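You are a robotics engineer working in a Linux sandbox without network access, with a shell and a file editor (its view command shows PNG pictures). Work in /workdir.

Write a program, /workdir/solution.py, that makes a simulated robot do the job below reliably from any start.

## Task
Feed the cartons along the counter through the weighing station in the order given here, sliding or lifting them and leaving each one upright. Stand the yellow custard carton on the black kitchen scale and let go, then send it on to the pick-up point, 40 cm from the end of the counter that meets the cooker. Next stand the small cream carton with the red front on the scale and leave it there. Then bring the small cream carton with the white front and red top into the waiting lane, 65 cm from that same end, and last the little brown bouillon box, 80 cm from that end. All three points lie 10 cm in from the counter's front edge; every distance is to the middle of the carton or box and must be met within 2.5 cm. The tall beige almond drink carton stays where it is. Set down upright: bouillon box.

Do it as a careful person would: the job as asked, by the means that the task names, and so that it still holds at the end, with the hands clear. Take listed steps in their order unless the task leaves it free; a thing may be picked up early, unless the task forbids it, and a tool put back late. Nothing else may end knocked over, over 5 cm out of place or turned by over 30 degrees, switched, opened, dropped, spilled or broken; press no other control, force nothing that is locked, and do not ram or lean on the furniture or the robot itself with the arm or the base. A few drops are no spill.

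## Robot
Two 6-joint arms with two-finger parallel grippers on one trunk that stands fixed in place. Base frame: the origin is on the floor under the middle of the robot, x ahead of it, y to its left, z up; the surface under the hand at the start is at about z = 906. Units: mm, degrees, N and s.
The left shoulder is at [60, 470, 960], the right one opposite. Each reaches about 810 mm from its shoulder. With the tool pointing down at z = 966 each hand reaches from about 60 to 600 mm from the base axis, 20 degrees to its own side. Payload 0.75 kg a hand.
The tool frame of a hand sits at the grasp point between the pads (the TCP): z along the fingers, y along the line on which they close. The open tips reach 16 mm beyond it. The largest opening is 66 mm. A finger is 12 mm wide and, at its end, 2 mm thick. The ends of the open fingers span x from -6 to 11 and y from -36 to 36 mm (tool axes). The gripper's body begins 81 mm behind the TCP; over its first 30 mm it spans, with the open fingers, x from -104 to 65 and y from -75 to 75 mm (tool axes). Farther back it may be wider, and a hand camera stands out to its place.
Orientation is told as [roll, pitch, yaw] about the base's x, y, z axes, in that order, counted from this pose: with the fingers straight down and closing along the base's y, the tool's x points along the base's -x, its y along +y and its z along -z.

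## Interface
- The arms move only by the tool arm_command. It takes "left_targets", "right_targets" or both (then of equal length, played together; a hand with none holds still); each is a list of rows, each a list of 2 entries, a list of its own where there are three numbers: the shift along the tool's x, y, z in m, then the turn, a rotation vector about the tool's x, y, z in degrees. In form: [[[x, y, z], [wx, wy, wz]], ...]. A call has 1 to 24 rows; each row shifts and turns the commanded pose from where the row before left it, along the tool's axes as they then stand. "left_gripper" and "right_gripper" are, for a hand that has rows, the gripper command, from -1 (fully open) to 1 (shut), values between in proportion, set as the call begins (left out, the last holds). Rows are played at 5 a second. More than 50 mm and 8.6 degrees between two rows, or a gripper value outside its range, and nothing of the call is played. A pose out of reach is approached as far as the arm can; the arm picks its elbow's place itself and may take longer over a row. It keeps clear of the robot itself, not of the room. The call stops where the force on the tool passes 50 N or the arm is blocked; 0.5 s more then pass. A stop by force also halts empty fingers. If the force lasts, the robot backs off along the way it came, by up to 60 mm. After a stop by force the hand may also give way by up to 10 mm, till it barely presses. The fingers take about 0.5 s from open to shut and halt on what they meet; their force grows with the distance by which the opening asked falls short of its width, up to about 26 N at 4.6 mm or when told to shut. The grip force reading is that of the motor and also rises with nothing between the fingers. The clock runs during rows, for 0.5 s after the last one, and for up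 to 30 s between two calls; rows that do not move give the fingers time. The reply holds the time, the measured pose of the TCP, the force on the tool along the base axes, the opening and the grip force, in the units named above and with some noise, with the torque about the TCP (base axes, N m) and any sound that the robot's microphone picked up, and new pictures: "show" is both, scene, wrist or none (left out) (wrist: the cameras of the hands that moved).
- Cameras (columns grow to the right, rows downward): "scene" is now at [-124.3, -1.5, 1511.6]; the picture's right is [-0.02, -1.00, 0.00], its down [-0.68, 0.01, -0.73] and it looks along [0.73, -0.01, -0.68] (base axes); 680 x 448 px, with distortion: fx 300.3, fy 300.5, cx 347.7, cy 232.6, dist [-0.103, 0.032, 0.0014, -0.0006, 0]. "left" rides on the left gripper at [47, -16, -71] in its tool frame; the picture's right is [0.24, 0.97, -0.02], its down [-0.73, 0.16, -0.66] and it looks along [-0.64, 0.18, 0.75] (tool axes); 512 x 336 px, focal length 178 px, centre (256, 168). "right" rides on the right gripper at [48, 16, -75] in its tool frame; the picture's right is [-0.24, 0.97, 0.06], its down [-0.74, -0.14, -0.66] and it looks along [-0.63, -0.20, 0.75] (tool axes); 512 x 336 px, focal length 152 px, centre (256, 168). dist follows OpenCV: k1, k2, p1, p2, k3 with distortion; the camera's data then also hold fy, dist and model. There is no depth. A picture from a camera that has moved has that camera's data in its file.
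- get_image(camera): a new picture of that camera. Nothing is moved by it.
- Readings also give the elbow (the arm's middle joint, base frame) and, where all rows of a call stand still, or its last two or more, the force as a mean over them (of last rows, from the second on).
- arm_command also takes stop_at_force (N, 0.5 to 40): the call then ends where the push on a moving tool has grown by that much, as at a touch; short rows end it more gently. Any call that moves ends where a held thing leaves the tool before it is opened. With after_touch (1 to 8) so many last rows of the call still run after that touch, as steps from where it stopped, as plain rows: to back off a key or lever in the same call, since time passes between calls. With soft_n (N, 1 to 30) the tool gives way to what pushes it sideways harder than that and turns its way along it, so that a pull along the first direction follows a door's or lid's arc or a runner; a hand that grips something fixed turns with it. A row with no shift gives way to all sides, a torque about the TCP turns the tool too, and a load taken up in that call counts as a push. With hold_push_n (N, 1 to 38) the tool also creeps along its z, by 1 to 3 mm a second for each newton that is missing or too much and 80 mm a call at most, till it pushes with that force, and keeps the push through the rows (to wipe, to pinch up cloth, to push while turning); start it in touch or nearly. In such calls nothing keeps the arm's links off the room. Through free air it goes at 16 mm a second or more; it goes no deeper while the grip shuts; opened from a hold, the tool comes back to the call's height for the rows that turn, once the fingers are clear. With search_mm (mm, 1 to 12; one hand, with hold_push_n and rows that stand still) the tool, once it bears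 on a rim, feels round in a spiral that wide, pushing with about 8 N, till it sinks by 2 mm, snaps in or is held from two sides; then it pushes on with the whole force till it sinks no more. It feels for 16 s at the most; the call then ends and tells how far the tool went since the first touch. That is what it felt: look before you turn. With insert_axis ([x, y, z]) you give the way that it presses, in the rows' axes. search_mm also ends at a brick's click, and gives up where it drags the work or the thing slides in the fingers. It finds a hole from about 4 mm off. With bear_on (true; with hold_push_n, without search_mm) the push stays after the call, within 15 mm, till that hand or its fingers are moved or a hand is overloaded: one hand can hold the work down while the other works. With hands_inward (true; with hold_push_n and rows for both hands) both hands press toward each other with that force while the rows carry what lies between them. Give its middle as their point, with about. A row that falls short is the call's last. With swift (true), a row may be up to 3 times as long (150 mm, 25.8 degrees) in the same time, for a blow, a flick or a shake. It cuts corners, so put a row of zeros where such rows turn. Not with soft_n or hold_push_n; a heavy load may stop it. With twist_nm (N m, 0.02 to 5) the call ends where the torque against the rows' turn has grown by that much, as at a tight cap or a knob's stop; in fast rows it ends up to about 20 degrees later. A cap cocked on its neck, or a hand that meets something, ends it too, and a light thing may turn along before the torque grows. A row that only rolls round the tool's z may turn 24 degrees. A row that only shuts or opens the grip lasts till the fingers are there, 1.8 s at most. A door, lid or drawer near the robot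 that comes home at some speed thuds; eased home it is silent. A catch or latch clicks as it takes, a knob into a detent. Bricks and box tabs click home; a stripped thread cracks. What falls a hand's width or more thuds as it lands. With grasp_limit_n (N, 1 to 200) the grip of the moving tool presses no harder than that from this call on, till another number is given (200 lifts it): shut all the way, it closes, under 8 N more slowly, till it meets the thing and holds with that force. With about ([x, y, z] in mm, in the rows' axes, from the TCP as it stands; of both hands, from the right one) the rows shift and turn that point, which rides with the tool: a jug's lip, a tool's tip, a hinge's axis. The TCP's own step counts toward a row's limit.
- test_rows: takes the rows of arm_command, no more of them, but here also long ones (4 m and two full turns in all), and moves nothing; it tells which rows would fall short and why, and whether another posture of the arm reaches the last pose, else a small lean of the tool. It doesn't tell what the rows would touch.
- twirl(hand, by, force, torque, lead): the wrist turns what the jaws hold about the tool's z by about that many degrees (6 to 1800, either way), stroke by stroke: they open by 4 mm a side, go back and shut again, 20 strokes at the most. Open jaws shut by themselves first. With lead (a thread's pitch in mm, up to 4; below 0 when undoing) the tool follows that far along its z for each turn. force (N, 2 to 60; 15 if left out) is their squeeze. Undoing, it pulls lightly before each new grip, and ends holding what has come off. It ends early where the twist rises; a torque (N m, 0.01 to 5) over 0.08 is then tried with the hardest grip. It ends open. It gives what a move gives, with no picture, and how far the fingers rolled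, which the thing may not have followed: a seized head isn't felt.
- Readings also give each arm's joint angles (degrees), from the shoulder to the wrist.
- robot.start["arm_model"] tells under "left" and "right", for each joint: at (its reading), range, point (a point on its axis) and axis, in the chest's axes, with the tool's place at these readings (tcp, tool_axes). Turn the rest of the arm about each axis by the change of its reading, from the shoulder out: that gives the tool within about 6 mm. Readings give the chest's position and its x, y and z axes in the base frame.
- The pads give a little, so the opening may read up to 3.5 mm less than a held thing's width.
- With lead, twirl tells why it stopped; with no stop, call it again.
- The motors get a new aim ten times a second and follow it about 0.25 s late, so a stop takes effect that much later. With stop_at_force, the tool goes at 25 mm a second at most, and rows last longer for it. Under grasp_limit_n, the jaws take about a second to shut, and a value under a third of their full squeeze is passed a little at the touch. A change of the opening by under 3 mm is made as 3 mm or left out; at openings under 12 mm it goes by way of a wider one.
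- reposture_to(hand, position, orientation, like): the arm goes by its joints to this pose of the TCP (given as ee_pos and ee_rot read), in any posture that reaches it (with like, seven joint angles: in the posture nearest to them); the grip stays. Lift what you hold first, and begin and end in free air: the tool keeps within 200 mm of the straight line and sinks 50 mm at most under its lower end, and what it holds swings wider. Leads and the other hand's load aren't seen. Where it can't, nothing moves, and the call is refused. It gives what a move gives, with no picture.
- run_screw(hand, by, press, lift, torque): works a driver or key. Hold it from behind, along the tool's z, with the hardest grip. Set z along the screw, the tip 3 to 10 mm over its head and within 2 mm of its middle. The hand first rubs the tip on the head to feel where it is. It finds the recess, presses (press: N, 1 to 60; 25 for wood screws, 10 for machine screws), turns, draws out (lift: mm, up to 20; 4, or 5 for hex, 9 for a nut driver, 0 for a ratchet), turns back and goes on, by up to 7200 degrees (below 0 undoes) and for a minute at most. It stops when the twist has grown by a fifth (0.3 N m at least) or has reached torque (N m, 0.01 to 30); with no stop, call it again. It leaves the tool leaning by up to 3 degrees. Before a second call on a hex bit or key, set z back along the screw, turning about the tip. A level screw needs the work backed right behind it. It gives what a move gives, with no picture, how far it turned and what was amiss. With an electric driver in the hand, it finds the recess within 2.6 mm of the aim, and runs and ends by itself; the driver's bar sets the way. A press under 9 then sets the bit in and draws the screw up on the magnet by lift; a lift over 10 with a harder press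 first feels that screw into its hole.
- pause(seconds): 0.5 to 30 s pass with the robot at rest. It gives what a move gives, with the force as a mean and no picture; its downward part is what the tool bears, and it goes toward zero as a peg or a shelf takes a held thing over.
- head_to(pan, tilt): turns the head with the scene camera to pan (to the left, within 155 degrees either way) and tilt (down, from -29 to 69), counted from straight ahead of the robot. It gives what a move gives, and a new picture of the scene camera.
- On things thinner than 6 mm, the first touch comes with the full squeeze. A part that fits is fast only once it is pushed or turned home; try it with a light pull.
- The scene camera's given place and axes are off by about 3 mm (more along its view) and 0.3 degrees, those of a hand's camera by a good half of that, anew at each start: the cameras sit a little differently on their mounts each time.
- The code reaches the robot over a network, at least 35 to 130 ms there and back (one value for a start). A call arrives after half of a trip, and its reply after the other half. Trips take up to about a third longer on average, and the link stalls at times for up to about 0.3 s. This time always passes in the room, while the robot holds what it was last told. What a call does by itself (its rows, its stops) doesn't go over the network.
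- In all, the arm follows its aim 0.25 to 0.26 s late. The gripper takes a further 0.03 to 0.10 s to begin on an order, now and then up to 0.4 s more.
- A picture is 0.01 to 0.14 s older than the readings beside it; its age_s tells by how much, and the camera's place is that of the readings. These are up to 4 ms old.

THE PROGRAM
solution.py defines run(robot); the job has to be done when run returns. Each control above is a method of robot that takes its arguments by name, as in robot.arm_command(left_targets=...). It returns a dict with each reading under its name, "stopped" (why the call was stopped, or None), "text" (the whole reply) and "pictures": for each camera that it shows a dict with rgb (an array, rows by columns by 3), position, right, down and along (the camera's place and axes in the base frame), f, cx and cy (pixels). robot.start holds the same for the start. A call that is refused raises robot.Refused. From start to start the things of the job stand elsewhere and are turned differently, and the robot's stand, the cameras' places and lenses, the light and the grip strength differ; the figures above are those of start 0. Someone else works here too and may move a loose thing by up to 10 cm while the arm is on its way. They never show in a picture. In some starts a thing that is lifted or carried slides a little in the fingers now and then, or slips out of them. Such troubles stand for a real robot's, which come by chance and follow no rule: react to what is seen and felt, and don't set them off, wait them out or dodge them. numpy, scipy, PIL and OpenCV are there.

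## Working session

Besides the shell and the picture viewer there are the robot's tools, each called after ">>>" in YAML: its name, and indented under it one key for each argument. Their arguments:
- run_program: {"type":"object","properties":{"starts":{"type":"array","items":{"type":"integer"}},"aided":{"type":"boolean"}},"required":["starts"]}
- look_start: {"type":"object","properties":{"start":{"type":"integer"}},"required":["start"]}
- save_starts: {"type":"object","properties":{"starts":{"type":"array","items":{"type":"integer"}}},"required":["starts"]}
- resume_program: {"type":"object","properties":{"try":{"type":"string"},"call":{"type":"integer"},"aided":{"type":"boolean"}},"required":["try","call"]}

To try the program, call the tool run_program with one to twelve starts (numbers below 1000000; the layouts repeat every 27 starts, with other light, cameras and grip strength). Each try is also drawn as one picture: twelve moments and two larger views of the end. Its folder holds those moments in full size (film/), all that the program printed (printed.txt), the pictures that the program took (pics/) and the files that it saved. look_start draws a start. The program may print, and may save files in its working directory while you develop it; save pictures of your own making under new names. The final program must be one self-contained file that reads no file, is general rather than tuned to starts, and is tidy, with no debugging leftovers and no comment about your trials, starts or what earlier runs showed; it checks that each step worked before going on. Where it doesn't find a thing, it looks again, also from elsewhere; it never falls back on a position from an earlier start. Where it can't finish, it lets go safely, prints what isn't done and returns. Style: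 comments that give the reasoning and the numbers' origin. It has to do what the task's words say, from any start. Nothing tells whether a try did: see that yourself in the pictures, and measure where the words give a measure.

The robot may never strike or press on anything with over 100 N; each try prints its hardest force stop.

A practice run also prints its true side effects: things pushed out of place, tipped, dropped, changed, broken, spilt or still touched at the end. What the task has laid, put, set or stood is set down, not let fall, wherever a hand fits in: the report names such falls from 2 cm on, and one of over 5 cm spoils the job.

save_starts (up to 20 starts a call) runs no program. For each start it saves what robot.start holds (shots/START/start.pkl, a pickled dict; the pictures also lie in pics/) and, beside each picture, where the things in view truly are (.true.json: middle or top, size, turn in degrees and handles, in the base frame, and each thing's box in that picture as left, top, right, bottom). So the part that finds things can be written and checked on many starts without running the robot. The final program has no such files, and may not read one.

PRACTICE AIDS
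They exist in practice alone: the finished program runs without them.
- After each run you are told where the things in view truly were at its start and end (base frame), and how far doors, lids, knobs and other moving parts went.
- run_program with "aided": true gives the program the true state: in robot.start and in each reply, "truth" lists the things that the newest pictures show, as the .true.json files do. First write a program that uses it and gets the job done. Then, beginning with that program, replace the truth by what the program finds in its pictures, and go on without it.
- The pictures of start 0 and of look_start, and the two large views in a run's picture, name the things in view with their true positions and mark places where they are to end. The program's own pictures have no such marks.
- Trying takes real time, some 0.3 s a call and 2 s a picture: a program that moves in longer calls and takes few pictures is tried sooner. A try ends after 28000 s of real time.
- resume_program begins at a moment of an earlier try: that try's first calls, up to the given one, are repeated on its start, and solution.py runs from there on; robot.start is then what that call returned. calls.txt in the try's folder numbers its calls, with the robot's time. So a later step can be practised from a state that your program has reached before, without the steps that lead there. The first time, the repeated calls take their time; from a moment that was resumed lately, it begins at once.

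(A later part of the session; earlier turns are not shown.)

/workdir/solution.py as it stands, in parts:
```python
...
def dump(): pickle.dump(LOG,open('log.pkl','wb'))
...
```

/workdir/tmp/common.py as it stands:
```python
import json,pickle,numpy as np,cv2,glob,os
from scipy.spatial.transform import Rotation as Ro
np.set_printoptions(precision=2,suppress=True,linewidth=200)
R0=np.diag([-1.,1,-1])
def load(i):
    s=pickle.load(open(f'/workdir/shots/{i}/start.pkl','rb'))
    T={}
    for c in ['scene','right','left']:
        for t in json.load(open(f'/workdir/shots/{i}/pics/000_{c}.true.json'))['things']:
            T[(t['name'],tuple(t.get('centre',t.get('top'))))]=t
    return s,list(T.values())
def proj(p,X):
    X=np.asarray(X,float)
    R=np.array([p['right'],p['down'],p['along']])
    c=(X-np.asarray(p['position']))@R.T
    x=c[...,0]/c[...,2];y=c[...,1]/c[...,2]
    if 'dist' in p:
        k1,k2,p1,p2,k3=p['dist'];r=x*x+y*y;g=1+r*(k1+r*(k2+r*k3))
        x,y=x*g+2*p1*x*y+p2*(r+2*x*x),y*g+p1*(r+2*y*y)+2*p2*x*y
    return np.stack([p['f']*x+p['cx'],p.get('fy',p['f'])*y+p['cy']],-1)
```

```bash
cd /workdir; cat > tmp/fr0.py <<'E'
import sys,re; sys.path.insert(0,'tmp')
from common import *
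L=pickle.load(open('runs/005_start0/log.pkl','rb'));D=dict(L)
am=D['start']['arm_model']['right'];ch=np.array(D['start']['chest position'])
J=[0,1,3,4,5,6]
def fk(q):
    R=np.eye(3);t=np.zeros(3);ax=[];pt=[]
    for k,j in enumerate(J):
        a=np.array(am['axis'][j]);a/=np.linalg.norm(a);p=np.array(am['point'][j])
        ax.append(R@a);pt.append(R@p+t+ch)
        Rj=Ro.from_rotvec(a*np.radians(q[k]-am['at'][j])).as_matrix()
        t=t+R@(p-Rj@p);R=R@Rj
    return R@np.array(am['tcp'])+t+ch,R@np.array(am['tool_axes']).T,np.array(ax),np.array(pt)
def ik(p,R,q):
    q=np.array(q,float)
    for k in range(10):
        a,Ra,ax,pt=fk(q);Jm=np.hstack([np.cross(ax,a-pt),ax]).T
        q+=np.degrees(np.linalg.solve(Jm,np.r_[p-a,Ro.from_matrix(R@Ra.T).as_rotvec()]))
    return q
def ori(az,tilt): return Ro.from_euler('ZY',[az,-tilt],degrees=True).as_matrix()@R0
qp=np.array(D['start']['right_joint angles'])[J]
for tag,p,az,t in [('park',[200,-560,1150],-20,0),('a',[350,-300,1150],0,0),('b',[400,-310,1100],0,0),('c',[430,-310,1090],0,20),('d',[430,-310,1070],0,45),('e',[440,-200,1070],20,45),('f',[450,-180,1080],20,20),('g',[520,-60,1080],40,45),('h',[598,-10,1060],40,55),('i',[370,120,1080],60,45),('j',[360,-120,1080],30,10),('k',[340,-440,1080],0,0),('l',[420,-390,1080],10,30)]:
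    r=D[tag];q=np.array(r['right_joint angles'])[J]
    qm=ik(np.array(r['right_ee_pos']),Ro.from_euler('xyz',r['right_ee_rot'],degrees=True).as_matrix()@R0,q)
    print(tag,'fk err',fk(q)[0]-r['right_ee_pos'],'dq',(q-qp).round(0),'cmd-meas',ik(np.array(p),ori(az,t),q)-qm);qp=q
E
python3 tmp/fr0.py
```

```text
park fk err [-0.04  0.29  0.17] dq [-44. -20.  18.   1.   1. -23.] cmd-meas [ 1.31 -0.31 -0.1  -0.77  0.44  1.04]
a fk err [ 0.15 -0.11  0.07] dq [ 64.  31. -27.  -1.  -4.  44.] cmd-meas [-0.03  0.39 -0.52  0.11  0.3  -0.1 ]
b fk err [ 0.06 -0.33  0.18] dq [-5.  6.  2.  0. -8. -5.] cmd-meas [-0.24  0.42  0.39  0.12 -0.1  -0.42]
c fk err [ 0.32 -0.46  0.26] dq [  3.  -5.  12. -10. -23.   4.] cmd-meas [-0.12 -1.45  0.71  0.07 -0.66 -0.15]
d fk err [-0.04  0.21  0.05] dq [  7. -11.  25. -25. -30.  23.] cmd-meas [-0.01 -1.02  0.14  0.23 -0.17 -0.3 ]
e fk err [-0.32  0.11  0.4 ] dq [  7.   8.  -9.   9.  -6. -16.] cmd-meas [-0.26  0.34 -0.75  0.88 -0.18 -0.76]
f fk err [ 0.   -0.04 -0.37] dq [ -2.  17. -32.  18.  36. -16.] cmd-meas [-0.41  0.35 -0.71  0.56  0.16 -0.37]
g fk err [-0.21  0.19  0.51] dq [  2.  12.  -9.   5. -28. -17.] cmd-meas [ 0.03 -0.06 -0.15  0.45 -0.71 -0.28]
h fk err [ 0.29 -0.48 -0.25] dq [ -1.  19. -23.   1.  -6.  -2.] cmd-meas [-0.17 -0.15 -0.23  0.45 -0.52 -0.2 ]
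i fk err [-0.46  0.12 -0.66] dq [22. -4. -1. -2. 15.  2.] cmd-meas [-0.07 -0.22 -0.9   0.84  0.57 -0.2 ]
j fk err [ 0.25 -0.42  0.4 ] dq [-12. -22.  27.  -1.  32.  17.] cmd-meas [-0.38 -1.91  0.4   0.49  0.25 -0.08]
k fk err [ 0.05  0.42 -0.14] dq [-45. -30.  34.   4.   4. -15.] cmd-meas [-0.04 -0.86  0.17 -0.02  0.5   0.06]
l fk err [ 0.28 -0.45  0.33] dq [  7.  -2.   7.  -2. -34.  -2.] cmd-meas [ 0.02 -1.17  0.49  0.03 -0.33 -0.37]
```

```bash
cd /workdir; df -h . | tail -1; mkdir -p src; cat > src/a_core.py <<'E'
import cv2
import numpy as np
from scipy.optimize import least_squares
from scipy.spatial.transform import Rotation

UP = np.array([0.0, 0.0, 1.0])
FINGERS_DOWN = np.diag([-1.0, 1.0, -1.0])   # the tool's axes at roll = pitch = yaw = 0


class Trouble(Exception):
    """A step did not work; the text says why."""


def turn(vector):
    """The rotation matrix of a rotation vector in radians."""
    return cv2.Rodrigues(np.asarray(vector, float))[0]


def turn_between(a, b):
    """The rotation vector, in base axes, that takes the axes a to the axes b."""
    return Rotation.from_matrix(b @ a.T).as_rotvec()


def heading(degrees):
    return np.array([np.cos(np.radians(degrees)), np.sin(np.radians(degrees)), 0.0])


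def bearing(vector):
    return np.degrees(np.arctan2(vector[1], vector[0]))


def wrap(degrees):
    return (degrees + 180) % 360 - 180


def tool_axes(pose):
    """A pose is [x, y, z, azimuth, tilt]: the fingers close level, and point along the azimuth,
    raised by the tilt from straight down. The hand's camera is then on the near, lower side."""
    return turn(UP * np.radians(pose[3])) @ turn([0, -np.radians(pose[4]), 0]) @ FINGERS_DOWN


# ---------------------------------------------------------------- cameras

class Camera:
    """A picture and the place from which it was taken; the columns of axes are right, down, along."""

    def __init__(self, picture, position=None, axes=None):
        self.picture = picture
        self.position = np.array(picture["position"], float) if position is None else position
        if axes is None:
            axes = Rotation.from_matrix(np.array([picture[k] for k in ("right", "down", "along")]).T).as_matrix()
        self.axes = axes
        self.focal = np.array([picture["f"], picture.get("fy", picture["f"])])
        self.middle = np.array([picture["cx"], picture["cy"]])
        self.lens = np.array(picture.get("dist", np.zeros(5)), float)
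        self.size = picture["rgb"].shape[1::-1]

    def nudged(self, error):
        """The same camera, shifted (mm) and turned (degrees) along its own axes."""
        return Camera(self.picture, self.position + self.axes @ error[:3], self.axes @ turn(np.radians(error[3:])))

    def project(self, points):
        """Pixels of points; those behind the camera land far outside the picture."""
        local = (points - self.position) @ self.axes
        flat = np.clip(local[..., :2] / np.maximum(local[..., 2:], 1e-3), -50, 50)
        if self.lens.any():
            k1, k2, p1, p2, k3 = self.lens
            x, y = flat[..., 0], flat[..., 1]
            r2 = np.minimum(x * x + y * y, 3.0)   # the lens polynomial only holds inside the picture
            gain = 1 + r2 * (k1 + r2 * (k2 + r2 * k3))
            flat = np.stack([x * gain + 2 * p1 * x * y + p2 * (r2 + 2 * x * x),
                             y * gain + 2 * p2 * x * y + p1 * (r2 + 2 * y * y)], -1)
        return np.where(local[..., 2:] > 1, flat * self.focal + self.middle, -1e4)

    def onto_level(self, pixels, z):
        """Where the pixels' rays meet the level plane at height z."""
        flat = (np.asarray(pixels, float) - self.middle) / self.focal
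        if self.lens.any():
            flat = cv2.undistortPointsIter(flat.reshape(-1, 1, 2), np.eye(3), self.lens, None, None,
                                           (cv2.TERM_CRITERIA_COUNT, 12, 0)).reshape(flat.shape)
        rays = np.concatenate([flat, np.ones_like(flat[..., :1])], -1) @ self.axes.T
        return self.position + rays * (z - self.position[2]) / rays[..., 2:]

    def sample(self, image, points):
        """An image of this camera, read at a 2-D array of points; zero outside the picture."""
        pixels = self.project(points).astype(np.float32)
        return cv2.remap(image, pixels[..., 0], pixels[..., 1], cv2.INTER_LINEAR)


# ---------------------------------------------------------------- arms

def block(xs, ys, zs):
    return np.array([[x, y, z] for x in xs for y in ys for z in zs], float)


class Arm:
    """One arm. Its true joint angles are the readings plus offsets, which the cameras find."""

    JOINTS = [0, 1, 3, 4, 5, 6]   # the model's third entry is a joint that this arm doesn't have
    # How far friction keeps each joint behind its aim (degrees); a little less than the usual,
    # so that a correction falls short rather than overshoots.
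    FRICTION = np.array([0.1, 0.55, 0.42, 0.15, 0.3, 0.2])

    def __init__(self, robot, side):
        self.robot, self.side = robot, side
        model = robot.start["arm_model"][side]
        chest = np.array(robot.start["chest position"])
        self.at = np.array(model["at"])[self.JOINTS]
        self.points = np.array(model["point"])[self.JOINTS] + chest
        self.hinges = np.array(model["axis"])[self.JOINTS]
        self.hinges /= np.linalg.norm(self.hinges, axis=1, keepdims=True)
        self.tcp = np.array(model["tcp"]) + chest
        self.axes = Rotation.from_matrix(np.array(model["tool_axes"]).T).as_matrix()
        self.shoulder = self.points[1]
        self.upper, self.fore, self.hand = (np.linalg.norm(a - b) for a, b in (
            (self.points[1], self.points[2]), (self.points[2], self.points[4]), (self.points[4], self.tcp)))
        self.offsets = np.zeros(6)
        self.mount_error = np.zeros(6)
        self.sag = np.zeros(6)       # aim less reading, without the friction's share
        self.sense = np.zeros(6)     # which way each joint moved last
        self.read(robot.start)
        self.aim = self.q.copy()
        tcp, axes = self.forward(self.q)[:2]
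        camera = Camera(robot.start["pictures"][side])
        self.mount = axes.T @ (camera.position - tcp), axes.T @ camera.axes

    def forward(self, q):
        """The TCP, the tool's axes, and each joint's place and axis at the joint angles q."""
        rotation, shift = np.eye(3), np.zeros(3)
        places, hinges = np.empty((6, 3)), np.empty((6, 3))
        for j, angle in enumerate(np.radians(q - self.at)):
            places[j], hinges[j] = rotation @ self.points[j] + shift, rotation @ self.hinges[j]
            rotation = rotation @ turn(self.hinges[j] * angle)
            shift = places[j] - rotation @ self.points[j]
        return rotation @ self.tcp + shift, rotation @ self.axes, places, hinges

    def inverse(self, tcp, axes, q):
        """The joint angles near q that give this pose (damped Newton steps)."""
        for _ in range(20):
            now, now_axes, places, hinges = self.forward(q)
            miss = np.r_[tcp - now, self.hand * turn_between(now_axes, axes)]
            if np.abs(miss).max() < 0.03:
                break
            jacobian = np.hstack([np.cross(hinges, now - places), self.hand * hinges]).T
            q = q + np.degrees(np.linalg.solve(jacobian.T @ jacobian + 50 * np.eye(6), jacobian.T @ miss))
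        return q

    def read(self, reply):
        # The tool's pose is told more finely than the joint angles, so the angles are taken from it.
        axes = Rotation.from_euler("xyz", reply[self.side + "_ee_rot"], degrees=True).as_matrix() @ FINGERS_DOWN
        self.q = self.inverse(np.array(reply[self.side + "_ee_pos"]), axes,
                              np.array(reply[self.side + "_joint angles"])[self.JOINTS])
        self.gap = reply[self.side + "_finger_gap"]

    def pose(self):
        tcp, axes = self.forward(self.q + self.offsets)[:2]
        azimuth = bearing(axes[:, 1]) - 90
        return np.r_[tcp, wrap(azimuth), np.degrees(np.arctan2(axes[:, 2] @ heading(azimuth), -axes[2, 2]))]

    def camera(self, picture, q):
        tcp, axes = self.forward(q + self.offsets)[:2]
        return Camera(picture, tcp + axes @ self.mount[0], axes @ self.mount[1]).nudged(self.mount_error)

    def skeleton(self, pose):
        """Elbow and wrist for a pose, elbow up; None if the arm can't hold that pose with ease."""
        axes = tool_axes(pose)
        wrist = pose[:3] - self.hand * axes[:, 2]
        out = wrist - self.shoulder
        span, level = np.linalg.norm(out), np.hypot(*out[:2])
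        if not 200 < span < self.upper + self.fore - 8 or level < 110:
            return None
        rise = np.arctan2(out[2], level) + np.arccos(
            (self.upper ** 2 + span ** 2 - self.fore ** 2) / (2 * self.upper * span))
        radial = heading(bearing(out))
        elbow = self.shoulder + self.upper * (np.cos(rise) * radial + np.sin(rise) * UP)
        fore = (wrist - elbow) / self.fore
        under = np.cross(np.cross(UP, radial), fore)
        # The wrist stays bent downward by 12 to 120 degrees: off its singularity and its limit of 126.
        if axes[:, 2] @ under < 0.2 or axes[:, 2] @ fore < -0.5 or abs(wrap(pose[3] - bearing(out))) > 150:
            return None
        return elbow, wrist

    def send(self, aims, **options):
        """Plays joint aims as rows, and learns from the readings how far the joints hang behind."""
        tcp, axes = self.forward(self.aim)[:2]
        rows = []
        for aim in aims:
            next_tcp, next_axes = self.forward(aim)[:2]
            rows.append([(axes.T @ (next_tcp - tcp) / 1000).tolist(),
                         np.degrees(axes.T @ turn_between(axes, next_axes)).tolist()])
            tcp, axes = next_tcp, next_axes
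        reply = self.robot.arm_command(**{self.side + "_targets": rows}, **options)
        self.read(reply)
        if reply["stopped"]:
            self.aim = self.q.copy()   # a stop sets the commanded pose to the measured one
            raise Trouble(reply["stopped"])
        self.aim = aims[-1]
        self.sag = np.clip(self.aim - self.q - self.FRICTION * self.sense, -6, 6)
        return reply

    def follow(self, poses):
        """Moves through the true poses, one a row, leading each joint by its sag and friction."""
        q = self.q + self.offsets
        while len(poses):
            aims = []
            for pose in poses[:22]:
                step = self.inverse(pose[:3], tool_axes(pose), q) - q
                q = q + step
                self.sense = np.clip(self.sense + step / 0.15, -1, 1)
                aims += self.steps(aims[-1] if aims else self.aim,
                                   q - self.offsets + self.sag + self.FRICTION * self.sense)
                poses = poses[1:]
                if len(aims) > 18:
                    break
            self.send(aims + aims[-1:])

    def steps(self, a, b):
        """The aims that lead from a to b within the limits of a row, 50 mm and 8.6 degrees."""
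        (tcp_a, axes_a), (tcp_b, axes_b) = self.forward(a)[:2], self.forward(b)[:2]
        count = 1 + int(max(np.linalg.norm(tcp_b - tcp_a) / 48,
                            np.degrees(np.linalg.norm(turn_between(axes_a, axes_b))) / 8.2))
        return list(np.linspace(a, b, count + 1)[1:])

    def line(self, goal, step=15.0):
        """Goes straight to a pose, with `step` mm a row at the most, starting and ending gently."""
        start = self.pose()
        change = np.r_[goal[:3] - start[:3], wrap(goal[3] - start[3]), goal[4] - start[4]]
        count = int(1.5 * max(np.linalg.norm(change[:3]), 5 * np.abs(change[3:]).max()) / step) + 1
        share = np.arange(1, count + 1) / count
        self.follow(start + np.outer(share ** 2 * (3 - 2 * share), change))

    def settle(self, goal, within=1.2):
        """Corrects what friction leaves; tells how far off the hand still is."""
        for _ in range(5):
            if np.linalg.norm(self.pose()[:3] - goal[:3]) <= within:
                break
            self.follow([goal])
        return np.linalg.norm(self.pose()[:3] - goal[:3])

    def arc(self, start, goal):
        """Poses from start to goal that swing the wrist round the shoulder instead of across it."""
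        ends = []
        for pose in (start, goal):
            out = pose[:3] - self.hand * tool_axes(pose)[:, 2] - self.shoulder
            ends.append(np.array([np.hypot(*out[:2]), bearing(out), pose[2], wrap(pose[3] - bearing(out)), pose[4]]))
        change = np.abs(ends[1] - ends[0])
        length = max(change[0], change[2]) + np.radians(change[1]) * (max(ends[0][0], ends[1][0]) + 100)
        count = int(max(length / 40, (change[1] + change[3]) / 7, change[4] / 6)) + 1
        poses = []
        for radius, swing, z, twist, tilt in np.linspace(*ends, count + 1)[1:]:
            tcp = (self.shoulder + radius * heading(swing)
                   + self.hand * np.sin(np.radians(tilt)) * heading(swing + twist))
            poses.append(np.array([tcp[0], tcp[1], z, swing + twist, tilt]))
        return poses

    def grip(self, value, force=200):
        self.send([self.aim] * 7, **{self.side + "_gripper": value}, grasp_limit_n=force)

    def solids(self):
        """Convex pieces that enclose the arm, for masking it out of pictures."""
        tcp, axes, places, _ = self.forward(self.q + self.offsets)
        cube = block(*[(-1, 1)] * 3)
        links = [np.vstack([a + cube * radius, b + cube * radius]) for a, b, radius in (
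            (places[0], places[1], 60), (places[1], places[2], 55), (places[2], places[4], 38),
            (places[4], places[5], 32))]
        return links + [tcp + piece @ axes.T for piece in self.gripper()]

    def gripper(self):
        """Fingers, rail and the two camera brackets as convex pieces in the tool's frame."""
        half = self.gap / 2
        fingers = [np.vstack([block((-7, 8), (s * half, s * (half + 3)), (17,)),
                              block((-27, 30), (s * half, s * (half + 26)), (-42, -81))]) for s in (-1, 1)]
        return fingers + [block((-32, 32), (-78, 78), (-75, -112)), block((-106, 0), (-25, 25), (-75, -135)),
                          self.mount[0] + block(*[(-12, 12)] * 3)]


def outline(camera, solids):
    """A mask of the pixels that the convex solids cover; parts behind the camera are cut off."""
    mask = np.zeros(camera.size[::-1], np.uint8)
    for solid in solids:
        pairs = solid[:, None, None] + (solid[None] - solid[:, None])[:, :, None] * np.linspace(0, 1, 8)[:, None]
        points = pairs.reshape(-1, 3)
        points = points[(points - camera.position) @ camera.axes[:, 2] > 3]
        if len(points):
            cv2.fillConvexPoly(mask, cv2.convexHull(camera.project(points).round().astype(np.int32)), 1)
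    return mask


# ---------------------------------------------------------------- the granite as a calibration target

GRAIN = 2.0    # mm a cell of the counter's top view, about one pixel of the scene camera
PATCH = 10     # half the side of a compared patch, in cells


def top_view(camera, image, corner, shape, z):
    """An image laid onto the level z, cell [i, j] at corner + GRAIN * (i, j)."""
    i, j = (np.mgrid[:2 * shape[0], :2 * shape[1]] - 0.5) * GRAIN / 2
    fine = camera.sample(image, np.stack([corner[0] + i, corner[1] + j, np.full(i.shape, z)], -1))
    return cv2.resize(fine, shape[::-1], interpolation=cv2.INTER_AREA)


def log_grey(camera):
    return np.log(cv2.cvtColor(camera.picture["rgb"], cv2.COLOR_RGB2GRAY).astype(np.float32) + 15)


def speckle(camera, corner, shape, z, blur):
    """The granite's pattern, free of the light on it."""
    view = top_view(camera, log_grey(camera), corner, shape, z)
    return cv2.GaussianBlur(view, (0, 0), blur) - cv2.GaussianBlur(view, (0, 0), 6)


def match_granite(scene, scene_clear, hand, hand_clear, z, reach):
    """Pixels of a scene and a hand picture that show the same spots of the counter, or None.
    Patches are sought up to `reach` cells away, then nearer, each time from a better camera."""
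    shape = (400, 400)
    corner = hand.position[:2] + 120 * heading(bearing(hand.axes[:, 2]))[:2] - GRAIN * shape[0] / 2
    wanted = speckle(scene, corner, shape, z, 0.5)
    usable = top_view(scene, scene_clear, corner, shape, z) > 0.99
    error = np.zeros(6)
    for seek in (reach, 8, 4):
        camera = hand.nudged(error)
        seen = speckle(camera, corner, shape, z, 1.2)
        clear = (top_view(camera, hand_clear, corner, shape, z) > 0.99) & usable
        clear = cv2.erode(clear.astype(np.uint8), np.ones((2 * PATCH + 1,) * 2))
        wide = PATCH + seek
        spots, pixels = [], []
        for i, j in wide + 8 * np.argwhere(clear[wide:-wide:8, wide:-wide:8]):
            spot = np.r_[corner + GRAIN * np.array([i, j]), z]
            if np.linalg.norm(spot - camera.position) > 450:   # farther off the hand's pixels are too coarse
                continue
            fit = cv2.matchTemplate(wanted[i - wide:i + wide + 1, j - wide:j + wide + 1],
                                    seen[i - PATCH:i + PATCH + 1, j - PATCH:j + PATCH + 1], cv2.TM_CCOEFF_NORMED)
            _, best, _, (b, a) = cv2.minMaxLoc(fit)
            if best > 0.55 and 0 < a < 2 * seek and 0 < b < 2 * seek:
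                peak = [k - seek + (low - high) / (2 * (low + high - 2 * best) - 1e-9) for k, low, high in (
                    (a, fit[a - 1, b], fit[a + 1, b]), (b, fit[a, b - 1], fit[a, b + 1]))]
                spots.append(spot + GRAIN * np.r_[peak, 0])
                pixels.append(camera.project(spot))
        if len(spots) < 15:
            return None
        spots, pixels = np.array(spots), np.array(pixels)
        for tolerance in (8, 3, 1):   # pixels; wrong matches lose their weight step by step
            error = least_squares(lambda e: np.r_[(hand.nudged(e).project(spots) - pixels).ravel(), e[:3] / 10],
                                  error, loss="cauchy", f_scale=tolerance).x
    good = np.flatnonzero(np.linalg.norm(hand.nudged(error).project(spots) - pixels, axis=1) < 1.0)
    if len(good) < max(40, 0.6 * len(spots)):
        return None
    good = good[np.linspace(0, len(good) - 1, 40).astype(int)]
    return scene.project(spots[good]), pixels[good]
E
cat > src/z_dev.py <<'E'


# ---- development only
import pickle as _pk
class _Spy:
    def __init__(s, robot):
        s._r = robot; s.start = robot.start; s.Refused = robot.Refused; s.log = []; s.truth = robot.start.get('truth'); s._add('start', {}, robot.start)
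    def _add(s, name, kw, r):
        r = dict(r); r.pop('text', None)
        if 'truth' in r: s.truth = r['truth']
        r['pictures'] = {k: {a: b for a, b in p.items() if a != 'rgb'} for k, p in r.get('pictures', {}).items()}
        s.log.append((name, {k: v for k, v in kw.items() if 'targets' not in k}, r))
    def note(s, tag, data): s.log.append(('note', tag, data))
    def __getattr__(s, name):
        def call(**kw):
            r = getattr(s._r, name)(**kw); s._add(name, kw, r); return r
        return call
_run = run
def run(robot):
    np.set_printoptions(precision=1, suppress=True, linewidth=200)
    spy = _Spy(robot)
    try: _run(spy)
    finally: _pk.dump(spy.log, open('log.pkl', 'wb'))
E
cat > src/t1.py <<'E'


def run(robot):
    arms={s:Arm(robot,s) for s in('left','right')}
    a=arms['right'];l=arms['left']
    r=robot.get_image(camera='scene');print(r.keys(),r['text'][:200])
    T=robot.start['truth']
    c=[t for t in T if t['name']=='custard carton'][0]['centre'];bo=[t for t in T if t['name']=='bouillon box']
    yaw=([t for t in T if t['name']=='counter worktop']+bo)[0]['yaw']
    def go(a,p,tag=''):
        p=np.array(p,float);ps=a.arc(a.pose(),p)
        a.follow(ps);print(tag,a.side,p,'err',a.pose()-p,'sag',a.sag,'ok',all(a.skeleton(x) is not None for x in ps))
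    def rel(a,r,sw,z,tw,t): return np.r_[(a.shoulder+r*heading(sw))[:2],z,sw+tw,t]
    for x in (l,a): x.line(np.r_[x.pose()[:2],1180,x.pose()[3:]],40)
    go(l,rel(l,200,20,1180,0,0));go(a,rel(a,200,-100,1180,0,0))
    robot.head_to(pan=bearing(np.array(c)+100*heading(yaw+180)-[-130,0,0]),tilt=47);robot.note('clean',0)
    u=heading(yaw);v=heading(yaw+90)
    b0=bearing(np.array(c)-a.shoulder)
    for k,p in enumerate([rel(a,350,b0-10,1170,0,-5),rel(a,480,b0+20,1120,-30,10),rel(a,620,b0+25,1120,0,50),rel(a,380,b0+15,1120,50,10),rel(a,340,b0-20,1120,0,35)]):
        go(a,p);robot.get_image(camera='right');robot.note('survey','right')
    go(a,rel(a,200,-100,1180,0,0))
    robot.get_image(camera='scene');robot.note('clean',1)
    for pan in(-70,-120,-155,70):
        robot.head_to(pan=pan,tilt=35)
E
cat > build.sh <<'E'
#!/bin/bash
# usage: build.sh part... ; joins the parts into solution.py
cd /workdir/src; cat "$@" > ../solution.py; python3 -m py_compile ../solution.py
E
chmod +x build.sh; ./build.sh a_core.py t1.py z_dev.py
```

```text
/dev/vda        252G  1.6G   80G   2% /
```

>>> run_program:
  starts: [8]
  aided: true

```text
start 8: the program ran to its end; ended at 40 s after 23 calls; force stops 0; side effects: none; picture: runs/007_start8/film.png
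truly, at the start (base frame, mm): custard carton middle [478.0, -672.0, 979.0], turned -112.0 degrees; kitchen scale pan top [613.0, -613.0, 930.0], turned -142.0 degrees; light cream carton middle [365.0, -766.0, 979.0], turned 111.0 degrees; light cream carton middle [281.0, -856.0, 979.0], turned -45.0 degrees; bouillon box middle [150.0, -820.0, 948.0], turned -131.0 degrees; lid middle [478.0, -672.0, 1043.0], turned -112.0 degrees; kitchen scale tare button middle [505.0, -565.0, 931.0], slid to -0.0 (shut 0.0, open 2.0); lid middle [365.0, -766.0, 1043.0], turned 111.0 degrees; kitchen scale middle [602.0, -599.0, 921.0], turned -142.0 degrees; blender speed dial middle [405.0, -869.0, 997.0], turned to 0.0 degrees (shut 0.0, open 120.0)
truly, at the end (base frame, mm): light cream carton middle [365.0, -766.0, 979.0], turned 111.0 degrees; light cream carton middle [281.0, -856.0, 979.0], turned -45.0 degrees; bouillon box middle [150.0, -820.0, 948.0], turned -131.0 degrees; lid middle [281.0, -856.0, 1043.0], turned -45.0 degrees
truly, parts that move: kitchen scale tare button slides from 0 (shut) to 2 (open) mm: -0 at the start, -0 to -0 on the way, -0 at the end; blender speed dial turns from 0 (shut) to 120 (open) degrees: 0 at the start, 0 to 0 on the way, 0 at the end; top counter drawer slides from 0 (shut) to 475 (open) mm: 0 at the start, 0 to 0 on the way, 0 at the end
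dict_keys(['stopped', 'text', 'taken', 'truth', 'pictures']) taken
 left [ 248.1  538.3 1180.    20.     0. ] err [ 0.9 -0.   0.5 -0.3 -0.1] sag [ 0.2  0.  -0.1 -0.2  0.2  0.4] ok True
 right [  25.5 -667.1 1180.  -100.     0. ] err [-0.1 -0.6 -1.   0.1 -0. ] sag [ 1.  -0.6 -0.7 -0.7  0.   1. ] ok True
 right [ 344.1 -674.8 1170.   -35.8   -5. ] err [ 1.1  3.4  4.  -0.1  0.6] sag [ 0.4 -0.3 -0.2 -0.6 -0.2  0.4] ok True
 right [ 537.7 -518.5 1120.   -35.8   10. ] err [ 1.1  2.2  2.  -0.   0.2] sag [ 0.1 -0.6  0.6 -0.4 -0.6  0.1] ok True
 right [ 680.1 -478.7 1120.    -0.8   50. ] err [-0.3  0.3 -5.3 -0.3 -0.4] sag [-0.1 -0.7 -0.1  0.3 -0.2 -0.6] ok True
 right [ 433.5 -541.3 1120.    39.2   10. ] err [ 0.3 -0.3  0.1  0.3  0.4] sag [ 0.2 -0.7 -0.1 -0.1 -0.1 -0.1] ok True
 right [ 297.3 -713.8 1120.   -45.8   35. ] err [-0.9  1.1 -0.4  0.2  0.5] sag [ 0.7 -0.1 -0.8 -1.2  0.5  0.7] ok True
 right [  25.5 -667.1 1180.  -100.     0. ] err [-2.8  1.5 -0.3 -0.6 -0.6] sag [ 1.2 -0.3 -0.8 -0.8  0.   0.8] ok True
```

```bash
cd /workdir; cat > tmp/logs.py <<'E'
import pickle,glob,os,cv2,json,numpy as np
def loadlog(d,rgb=True):
    L=pickle.load(open(d+'/log.pkl','rb'))
    files={c:sorted(glob.glob(f'{d}/pics/*_{c}.png')) for c in('scene','left','right')}
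    n={c:0 for c in files}
    for name,kw,r in L:
        if name=='note': continue
        for c,p in r['pictures'].items():
            f=files[c][n[c]];n[c]+=1;p['file']=f
            assert np.allclose(json.load(open(f[:-3]+'json'))['position'],p['position'],atol=.2),f
            if rgb: p['rgb']=cv2.imread(f)[...,::-1].copy()
    return L
def grid(ims,cols,out='/workdir/tmp/r.png'):
    h=max(i.shape[0] for i in ims);w=max(i.shape[1] for i in ims)
    ims=[cv2.copyMakeBorder(np.ascontiguousarray(i),0,h-i.shape[0],0,w-i.shape[1],0) for i in ims]
    while len(ims)%cols: ims.append(ims[0]*0)
    cv2.imwrite(out,np.vstack([np.hstack(ims[k:k+cols]) for k in range(0,len(ims),cols)])[...,::-1])
E
python3 - <<'E'
import sys;sys.path.insert(0,'tmp')
from logs import *
L=loadlog('runs/007_start8')
S=[r['pictures']['scene']['rgb'] for n,k,r in L if n!='note' and 'scene' in r['pictures']]
grid(S[2:],3)
E
```

```text
(no output)
```

View /workdir/tmp/r.png

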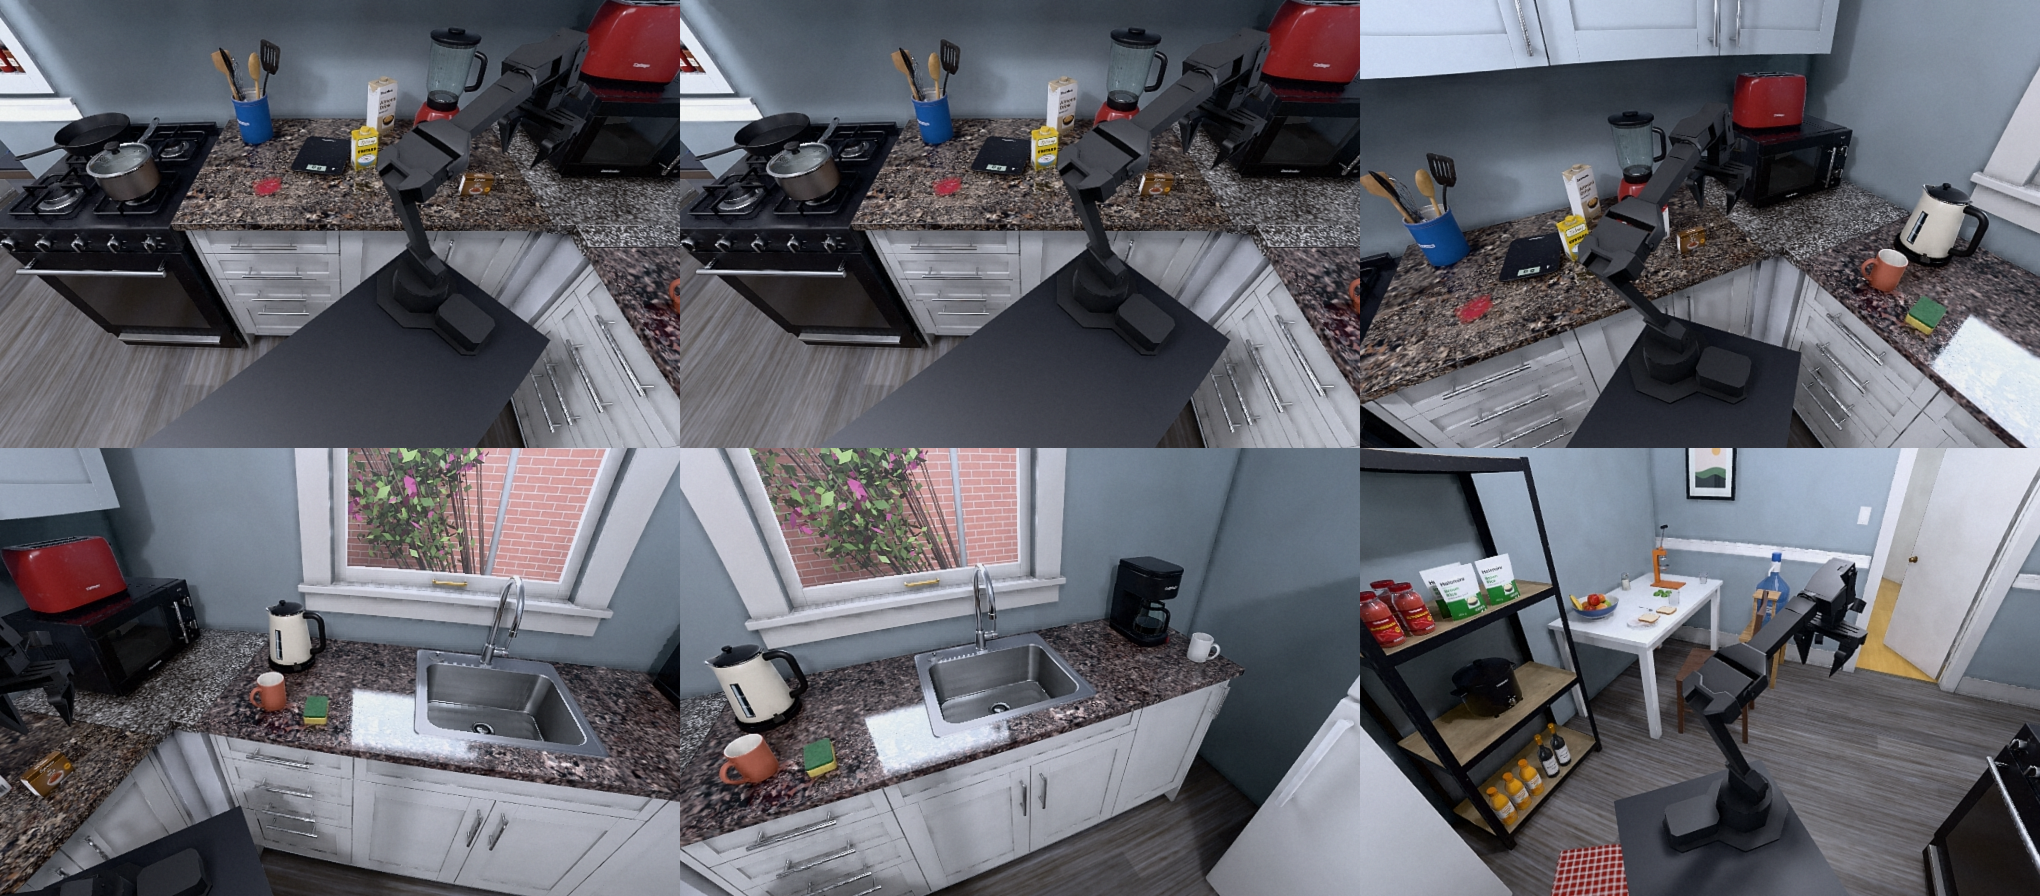

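```bash
cd /workdir; cat > src/b_calib.py <<'E'


class Calibration:
    """Finds the counter's height, the scene camera's error and the arms' errors together, from spots of
    granite that both the scene camera and a hand's camera have seen."""

    LEVEL = 910.0   # the counter is about this high in the base frame, give or take a centimetre
    # The errors to be expected, in mm and degrees, from the robot's description.
    SCENE_SPREAD = np.array([3, 3, 6, 0.3, 0.3, 0.3, 8])
    ARM_SPREAD = np.array([0.7, 1, 1, 3, 3, 3, 2, 2, 4, 0.2, 0.2, 0.2])

    def __init__(self):
        self.scene_error, self.level = np.zeros(6), self.LEVEL
        self.views = []

    def scene_camera(self, picture):
        return Camera(picture).nudged(self.scene_error)

    def add(self, arm, picture, scene_picture, scene_clear):
        """Takes in a hand's picture; tells whether the granite was recognised in it."""
        hand = arm.camera(picture, arm.q)
        hand_clear = 1 - outline(hand, arm.solids()[-5:]).astype(np.float32)
        known = sum(view[0] is arm for view in self.views) >= 2
        pairs = match_granite(self.scene_camera(scene_picture), scene_clear, hand, hand_clear, self.level,
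                              10 if known else 30)
        if pairs is not None:
            self.views.append((arm, picture, arm.q.copy(), scene_picture, *pairs))
        return pairs is not None

    def fit(self, arm, with_scene):
        """Least squares over the arm's views; the scene's part is kept once things have been located by it."""
        views = [view[1:] for view in self.views if view[0] is arm]

        def misses(x):
            arm.offsets, arm.mount_error = x[:6], x[6:12]
            if with_scene:
                self.scene_error, self.level = x[12:18], self.LEVEL + x[18]
            # The spots of one view share its errors, so each counts as if it were 2 pixels unsure.
            parts = [(arm.camera(picture, q).project(self.scene_camera(scene).onto_level(spots, self.level))
                      - pixels).ravel() / 2 for picture, q, scene, spots, pixels in views]
            return np.concatenate(parts + [x / spread])

        spread = np.r_[self.ARM_SPREAD, self.SCENE_SPREAD][:19 if with_scene else 12]
        start = np.r_[arm.offsets, arm.mount_error, self.scene_error, self.level - self.LEVEL][:len(spread)]
        return misses(least_squares(misses, start, x_scale=spread, max_nfev=8).x)
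E
cat > src/t1.py <<'E'


def run(robot):
    arms={s:Arm(robot,s) for s in('left','right')}
    a=arms['right'];l=arms['left']
    def go(a,p,tag=''):
        p=np.array(p,float);ps=a.arc(a.pose(),p)
        a.follow(ps)
        if not all(a.skeleton(x) is not None for x in ps): print('not ok',p)
    def rel(a,r,sw,z,tw,t): return np.r_[(a.shoulder+r*heading(sw))[:2],z,sw+tw,t]
    for x in (l,a): x.line(np.r_[x.pose()[:2],1180,x.pose()[3:]],40)
    sw=lambda a:bearing(a.pose()[:3]-a.shoulder)
    go(l,rel(l,200,sw(l),1180,0,0));go(l,rel(l,200,45,1180,0,0))
    go(a,rel(a,200,sw(a),1180,0,0));go(a,rel(a,200,-140,1180,0,0));go(a,rel(a,380,-160,1180,0,0))
    r=robot.get_image(camera='scene')
    T=robot.truth;g=lambda n:[t for t in T if t['name']==n]
    c=g('custard carton')[0]['centre'];yaw=(g('counter worktop')+g('bouillon box'))[0]['yaw']
    r=robot.head_to(pan=bearing(np.array(c)+130*heading(yaw+180)-[-130,0,0]),tilt=45);robot.note('clean',0)
    T=robot.truth;scene=r['pictures']['scene'];cal=Calibration()
    clear=1-outline(Camera(scene),a.solids()+l.solids()).astype(np.float32)
    go(a,rel(a,200,-140,1180,0,0))
    b0=bearing(np.array(c)-a.shoulder)
    go(a,rel(a,200,b0,1180,0,0))
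    for k,p in enumerate([rel(a,380,b0,1150,0,-5),rel(a,470,b0+20,1110,-40,5),rel(a,620,b0+25,1110,0,50),rel(a,420,b0+15,1110,55,10),rel(a,360,b0-15,1120,20,30)]):
        go(a,p);r=robot.get_image(camera='right');robot.note('survey','right')
        ok=cal.add(a,r['pictures']['right'],scene,clear)
        if ok: res=cal.fit(a,True)
        else: print('no match',k)
    print('level',round(cal.level,1),g('kitchen scale pan')[0]['top'][2]-17.7,'scene',cal.scene_error,'off',a.offsets,'mount',a.mount_error,'rms',round(2*res[:-19].std(),2))
    for t in g('custard carton')+g('light cream carton'):
        c=np.array(t['centre']);az=(bearing(c-a.shoulder)+yaw+90)/2
        for tilt,back,up in ((40,110,50),(55,45,25)):
            p=np.r_[(c-back*heading(az))[:2],cal.level+136+up,az,tilt]
            if a.skeleton(p) is None: p[4]=30
            if a.skeleton(p) is None: p[4]=65
            if a.skeleton(p) is None: continue
            go(a,p);r=robot.get_image(camera='right');robot.note('look',t)
    c=np.array(g('bouillon box')[0]['centre'])
    p=np.r_[(c-30*heading(yaw+180))[:2],cal.level+165,yaw+180,0]
    if a.skeleton(p) is not None:
        go(a,np.r_[p[:2],cal.level+200,p[3:]]);go(a,p);r=robot.get_image(camera='right');robot.note('look',g('bouillon box')[0])
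    robot.get_image(camera='scene')
E
./build.sh a_core.py b_calib.py t1.py z_dev.py
```

```text
(no output)
```

>>> run_program:
  starts: [2,8,12]
  aided: true

```text
start 2: the program crashed; ended at 45 s after 23 calls; force stops 0; side effects: none; picture: runs/008_start2/film.png
truly, at the start (base frame, mm): custard carton middle [675.0, -92.0, 980.0], turned -92.0 degrees; kitchen scale pan top [693.0, 78.0, 932.0], turned -82.0 degrees; counter worktop top [632.0, -15.0, 914.0], turned -84.0 degrees; light cream carton middle [675.0, -217.0, 980.0], turned -69.0 degrees; light cream carton middle [646.0, -339.0, 980.0], turned -125.0 degrees; bouillon box middle [547.0, -410.0, 950.0], turned -84.0 degrees; lid middle [646.0, -339.0, 1045.0], turned -125.0 degrees; lid middle [675.0, -217.0, 1045.0], turned -69.0 degrees; lid middle [675.0, -92.0, 1045.0], turned -92.0 degrees; kitchen scale middle [675.0, 76.0, 923.0], turned -82.0 degrees
truly, at the end (base frame, mm): custard carton middle [675.0, -92.0, 980.0], turned -92.0 degrees; kitchen scale pan top [693.0, 78.0, 932.0], turned -82.0 degrees; counter worktop top [632.0, -15.0, 914.0], turned -84.0 degrees; light cream carton middle [675.0, -217.0, 980.0], turned -69.0 degrees; light cream carton middle [646.0, -339.0, 980.0], turned -125.0 degrees; bouillon box middle [547.0, -410.0, 950.0], turned -84.0 degrees; saucepan lid middle [404.0, 676.0, 1049.0], turned 6.0 degrees; lid middle [646.0, -339.0, 1045.0], turned -125.0 degrees; saucepan middle [487.0, 684.0, 983.0], turned 6.0 degrees; lid middle [675.0, -217.0, 1045.0], turned -69.0 degrees; cooker oven dial middle [249.0, 580.0, 837.0], turned to 0.0 degrees (shut 0.0, open 260.0); cooker front right knob middle [238.0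, 696.0, 837.0], turned to 0.0 degrees (shut 0.0, open 160.0); blender speed dial middle [739.0, -266.0, 998.0], turned to 0.0 degrees (shut 0.0, open 120.0); cooker back right knob middle [226.0, 812.0, 837.0], turned to 0.0 degrees (shut 0.0, open 160.0); lid middle [675.0, -92.0, 1045.0], turned -92.0 degrees; blender jug middle [813.0, -326.0, 1166.0], turned -114.0 degrees
truly, parts that move: cooker oven dial turns from 0 (shut) to 260 (open) degrees: 0 at the start, 0 to 0 on the way, 0 at the end; cooker front right knob turns from 0 (shut) to 160 (open) degrees: 0 at the start, 0 to 0 on the way, 0 at the end; cooker back right knob turns from 0 (shut) to 160 (open) degrees: 0 at the start, 0 to 0 on the way, 0 at the end; blender speed dial turns from 0 (shut) to 120 (open) degrees: 0 at the start, 0 to 0 on the way, 0 at the end; kitchen scale tare button slides from 0 (shut) to 2 (open) mm: -0 at the start, -0 to -0 on the way, -0 at the end; top counter drawer slides from 0 (shut) to 475 (open) mm: 0 at the start, 0 to 0 on the way, 0 at the end
no match 0
no match 1
no match 2
no match 3
no match 4
Traceback (most recent call last):
  File "solution.py", line 458, in run
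    try: _run(spy)
         ~~~~^^^^^
  File "solution.py", line 423, in run
    print('level',round(cal.level,1),g('kitchen scale pan')[0]['top'][2]-17.7,'scene',cal.scene_error,'off',a.offsets,'mount',a.mount_error,'rms',round(2*res[:-19].std(),2))
                                                                                                                                                          ^^^
UnboundLocalError: cannot access local variable 'res' where it is not associated with a value

start 8: the program crashed; ended at 39 s after 22 calls; force stops 0; side effects: none; picture: runs/008_start8/film.png
truly, at the start (base frame, mm): custard carton middle [478.0, -672.0, 979.0], turned -112.0 degrees; kitchen scale pan top [613.0, -613.0, 930.0], turned -142.0 degrees; light cream carton middle [365.0, -766.0, 979.0], turned 111.0 degrees; light cream carton middle [281.0, -856.0, 979.0], turned -45.0 degrees; bouillon box middle [150.0, -820.0, 948.0], turned -131.0 degrees; lid middle [478.0, -672.0, 1043.0], turned -112.0 degrees; kitchen scale tare button middle [505.0, -565.0, 931.0], slid to -0.0 (shut 0.0, open 2.0); lid middle [365.0, -766.0, 1043.0], turned 111.0 degrees; kitchen scale middle [602.0, -599.0, 921.0], turned -142.0 degrees; blender speed dial middle [405.0, -869.0, 997.0], turned to 0.0 degrees (shut 0.0, open 120.0)
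truly, at the end (base frame, mm): custard carton middle [478.0, -672.0, 979.0], turned -112.0 degrees; kitchen scale pan top [613.0, -613.0, 930.0], turned -142.0 degrees; light cream carton middle [365.0, -766.0, 979.0], turned 111.0 degrees; light cream carton middle [281.0, -856.0, 979.0], turned -45.0 degrees; lid middle [365.0, -766.0, 1043.0], turned 111.0 degrees; lid middle [478.0, -672.0, 1043.0], turned -112.0 degrees; lid middle [281.0, -856.0, 1043.0], turned -45.0 degrees; blender speed dial middle [405.0, -869.0, 997.0], turned to 0.0 degrees (shut 0.0, open 120.0); blender jug middle [385.0, -963.0, 1165.0], turned -177.0 degrees; kitchen scale tare button middle [505.0, -565.0, 931.0], slid to -0.0 (shut 0.0, open 2.0); blender middle [410.0, -962.0, 987.0], turned -177.0 degrees; blender lid middle [410.0, -962.0, 1275.0], turned -177.0 degrees; lid middle [602.0, -876.0, 1113.0], turned -95.0 degrees; almond drink carton middle [602.0, -876.0, 1014.0], turned -95.0 degrees; kitchen scale middle [602.0, -599.0, 921.0], turned -142.0 degrees
truly, parts that move: kitchen scale tare button slides from 0 (shut) to 2 (open) mm: -0 at the start, -0 to -0 on the way, -0 at the end; blender speed dial turns from 0 (shut) to 120 (open) degrees: 0 at the start, 0 to 0 on the way, 0 at the end; top counter drawer slides from 0 (shut) to 475 (open) mm: 0 at the start, 0 to 0 on the way, 0 at the end
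no match 0
no match 1
no match 2
no match 3
no match 4
Traceback (most recent call last):
  File "solution.py", line 458, in run
    try: _run(spy)
         ~~~~^^^^^
  File "solution.py", line 423, in run
    print('level',round(cal.level,1),g('kitchen scale pan')[0]['top'][2]-17.7,'scene',cal.scene_error,'off',a.offsets,'mount',a.mount_error,'rms',round(2*res[:-19].std(),2))
                                                                                                                                                          ^^^
UnboundLocalError: cannot access local variable 'res' where it is not associated with a value

start 12: the program crashed; ended at 42 s after 23 calls; force stops 0; side effects: none; picture: runs/008_start12/film.png
truly, at the start (base frame, mm): custard carton middle [459.0, -193.0, 970.0], turned -77.0 degrees; kitchen scale pan top [546.0, -30.0, 922.0], turned -110.0 degrees; counter worktop top [536.0, -34.0, 904.0], turned -91.0 degrees; light cream carton middle [461.0, -315.0, 970.0], turned 171.0 degrees; light cream carton middle [414.0, -429.0, 970.0], turned 91.0 degrees; bouillon box middle [266.0, -469.0, 940.0], turned -91.0 degrees; lid middle [461.0, -315.0, 1035.0], turned 171.0 degrees; lid middle [414.0, -429.0, 1035.0], turned 91.0 degrees; lid middle [459.0, -193.0, 1035.0], turned -77.0 degrees; saucepan lid middle [393.0, 679.0, 1039.0], turned -1.0 degrees; saucepan middle [476.0, 678.0, 973.0], turned -1.0 degrees; blender speed dial middle [567.0, -450.0, 988.0], turned to 0.0 degrees (shut 0.0, open 120.0); wooden spatula middle [639.0, 373.0, 1061.0], turned 158.0 degrees; cooker oven dial middle [228.0, 603.0, 827.0], turned to 0.0 degrees (shut 0.0, open 260.0); kitchen scale tare button middle [429.0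, -46.0, 923.0], slid to -0.0 (shut 0.0, open 2.0); slotted spoon middle [639.0, 319.0, 1075.0], turned -142.0 degrees
truly, at the end (base frame, mm): custard carton middle [459.0, -193.0, 970.0], turned -77.0 degrees; kitchen scale pan top [546.0, -30.0, 922.0], turned -110.0 degrees; counter worktop top [536.0, -34.0, 904.0], turned -91.0 degrees; light cream carton middle [461.0, -315.0, 970.0], turned 171.0 degrees; light cream carton middle [414.0, -429.0, 970.0], turned 91.0 degrees; bouillon box middle [266.0, -469.0, 940.0], turned -91.0 degrees; lid middle [461.0, -315.0, 1035.0], turned 171.0 degrees; lid middle [414.0, -429.0, 1035.0], turned 91.0 degrees; lid middle [459.0, -193.0, 1035.0], turned -77.0 degrees; blender speed dial middle [567.0, -450.0, 988.0], turned to 0.0 degrees (shut 0.0, open 120.0); saucepan lid middle [393.0, 679.0, 1039.0], turned -1.0 degrees; blender jug middle [656.0, -486.0, 1156.0], turned -97.0 degrees; saucepan middle [476.0, 678.0, 973.0], turned -1.0 degrees; blender lid middle [659.0, -461.0, 1266.0], turned -97.0 degrees; blender middle [659.0, -461.0, 979.0], turned -97.0 degrees; lid middle [710.0, -235.0, 1105.0], turned -133.0 degrees
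truly, parts that move: blender speed dial turns from 0 (shut) to 120 (open) degrees: 0 at the start, 0 to 0 on the way, 0 at the end; cooker oven dial turns from 0 (shut) to 260 (open) degrees: 0 at the start, 0 to 0 on the way, 0 at the end; kitchen scale tare button slides from 0 (shut) to 2 (open) mm: -0 at the start, -0 to -0 on the way, -0 at the end; cooker front right knob turns from 0 (shut) to 160 (open) degrees: 0 at the start, 0 to 0 on the way, 0 at the end; cooker back right knob turns from 0 (shut) to 160 (open) degrees: 0 at the start, 0 to 0 on the way, 0 at the end; top counter drawer slides from 0 (shut) to 475 (open) mm: 0 at the start, 0 to 0 on the way, 0 at the end
no match 0
no match 1
no match 2
no match 3
no match 4
Traceback (most recent call last):
  File "solution.py", line 458, in run
    try: _run(spy)
         ~~~~^^^^^
  File "solution.py", line 423, in run
    print('level',round(cal.level,1),g('kitchen scale pan')[0]['top'][2]-17.7,'scene',cal.scene_error,'off',a.offsets,'mount',a.mount_error,'rms',round(2*res[:-19].std(),2))
                                                                                                                                                          ^^^
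UnboundLocalError: cannot access local variable 'res' where it is not associated with a value
```

```bash
cd /workdir; ls runs; tail -n 5 runs/*/printed.txt | tail -n 14 | cut -c1-300
```

```text
004_start2
005_start0
006_start0
007_start8
008_start12
008_start2
008_start8

==> runs/008_start2/printed.txt <==
         ~~~~^^^^^
  File "solution.py", line 423, in run
    print('level',round(cal.level,1),g('kitchen scale pan')[0]['top'][2]-17.7,'scene',cal.scene_error,'off',a.offsets,'mount',a.mount_error,'rms',round(2*res[:-19].std(),2))
                                                                                                                                                          ^^^
UnboundLocalError: cannot access local variable 'res' where it is not associated with a value

==> runs/008_start8/printed.txt <==
         ~~~~^^^^^
  File "solution.py", line 423, in run
    print('level',round(cal.level,1),g('kitchen scale pan')[0]['top'][2]-17.7,'scene',cal.scene_error,'off',a.offsets,'mount',a.mount_error,'rms',round(2*res[:-19].std(),2))
                                                                                                                                                          ^^^
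UnboundLocalError: cannot access local variable 'res' where it is not associated with a value
```

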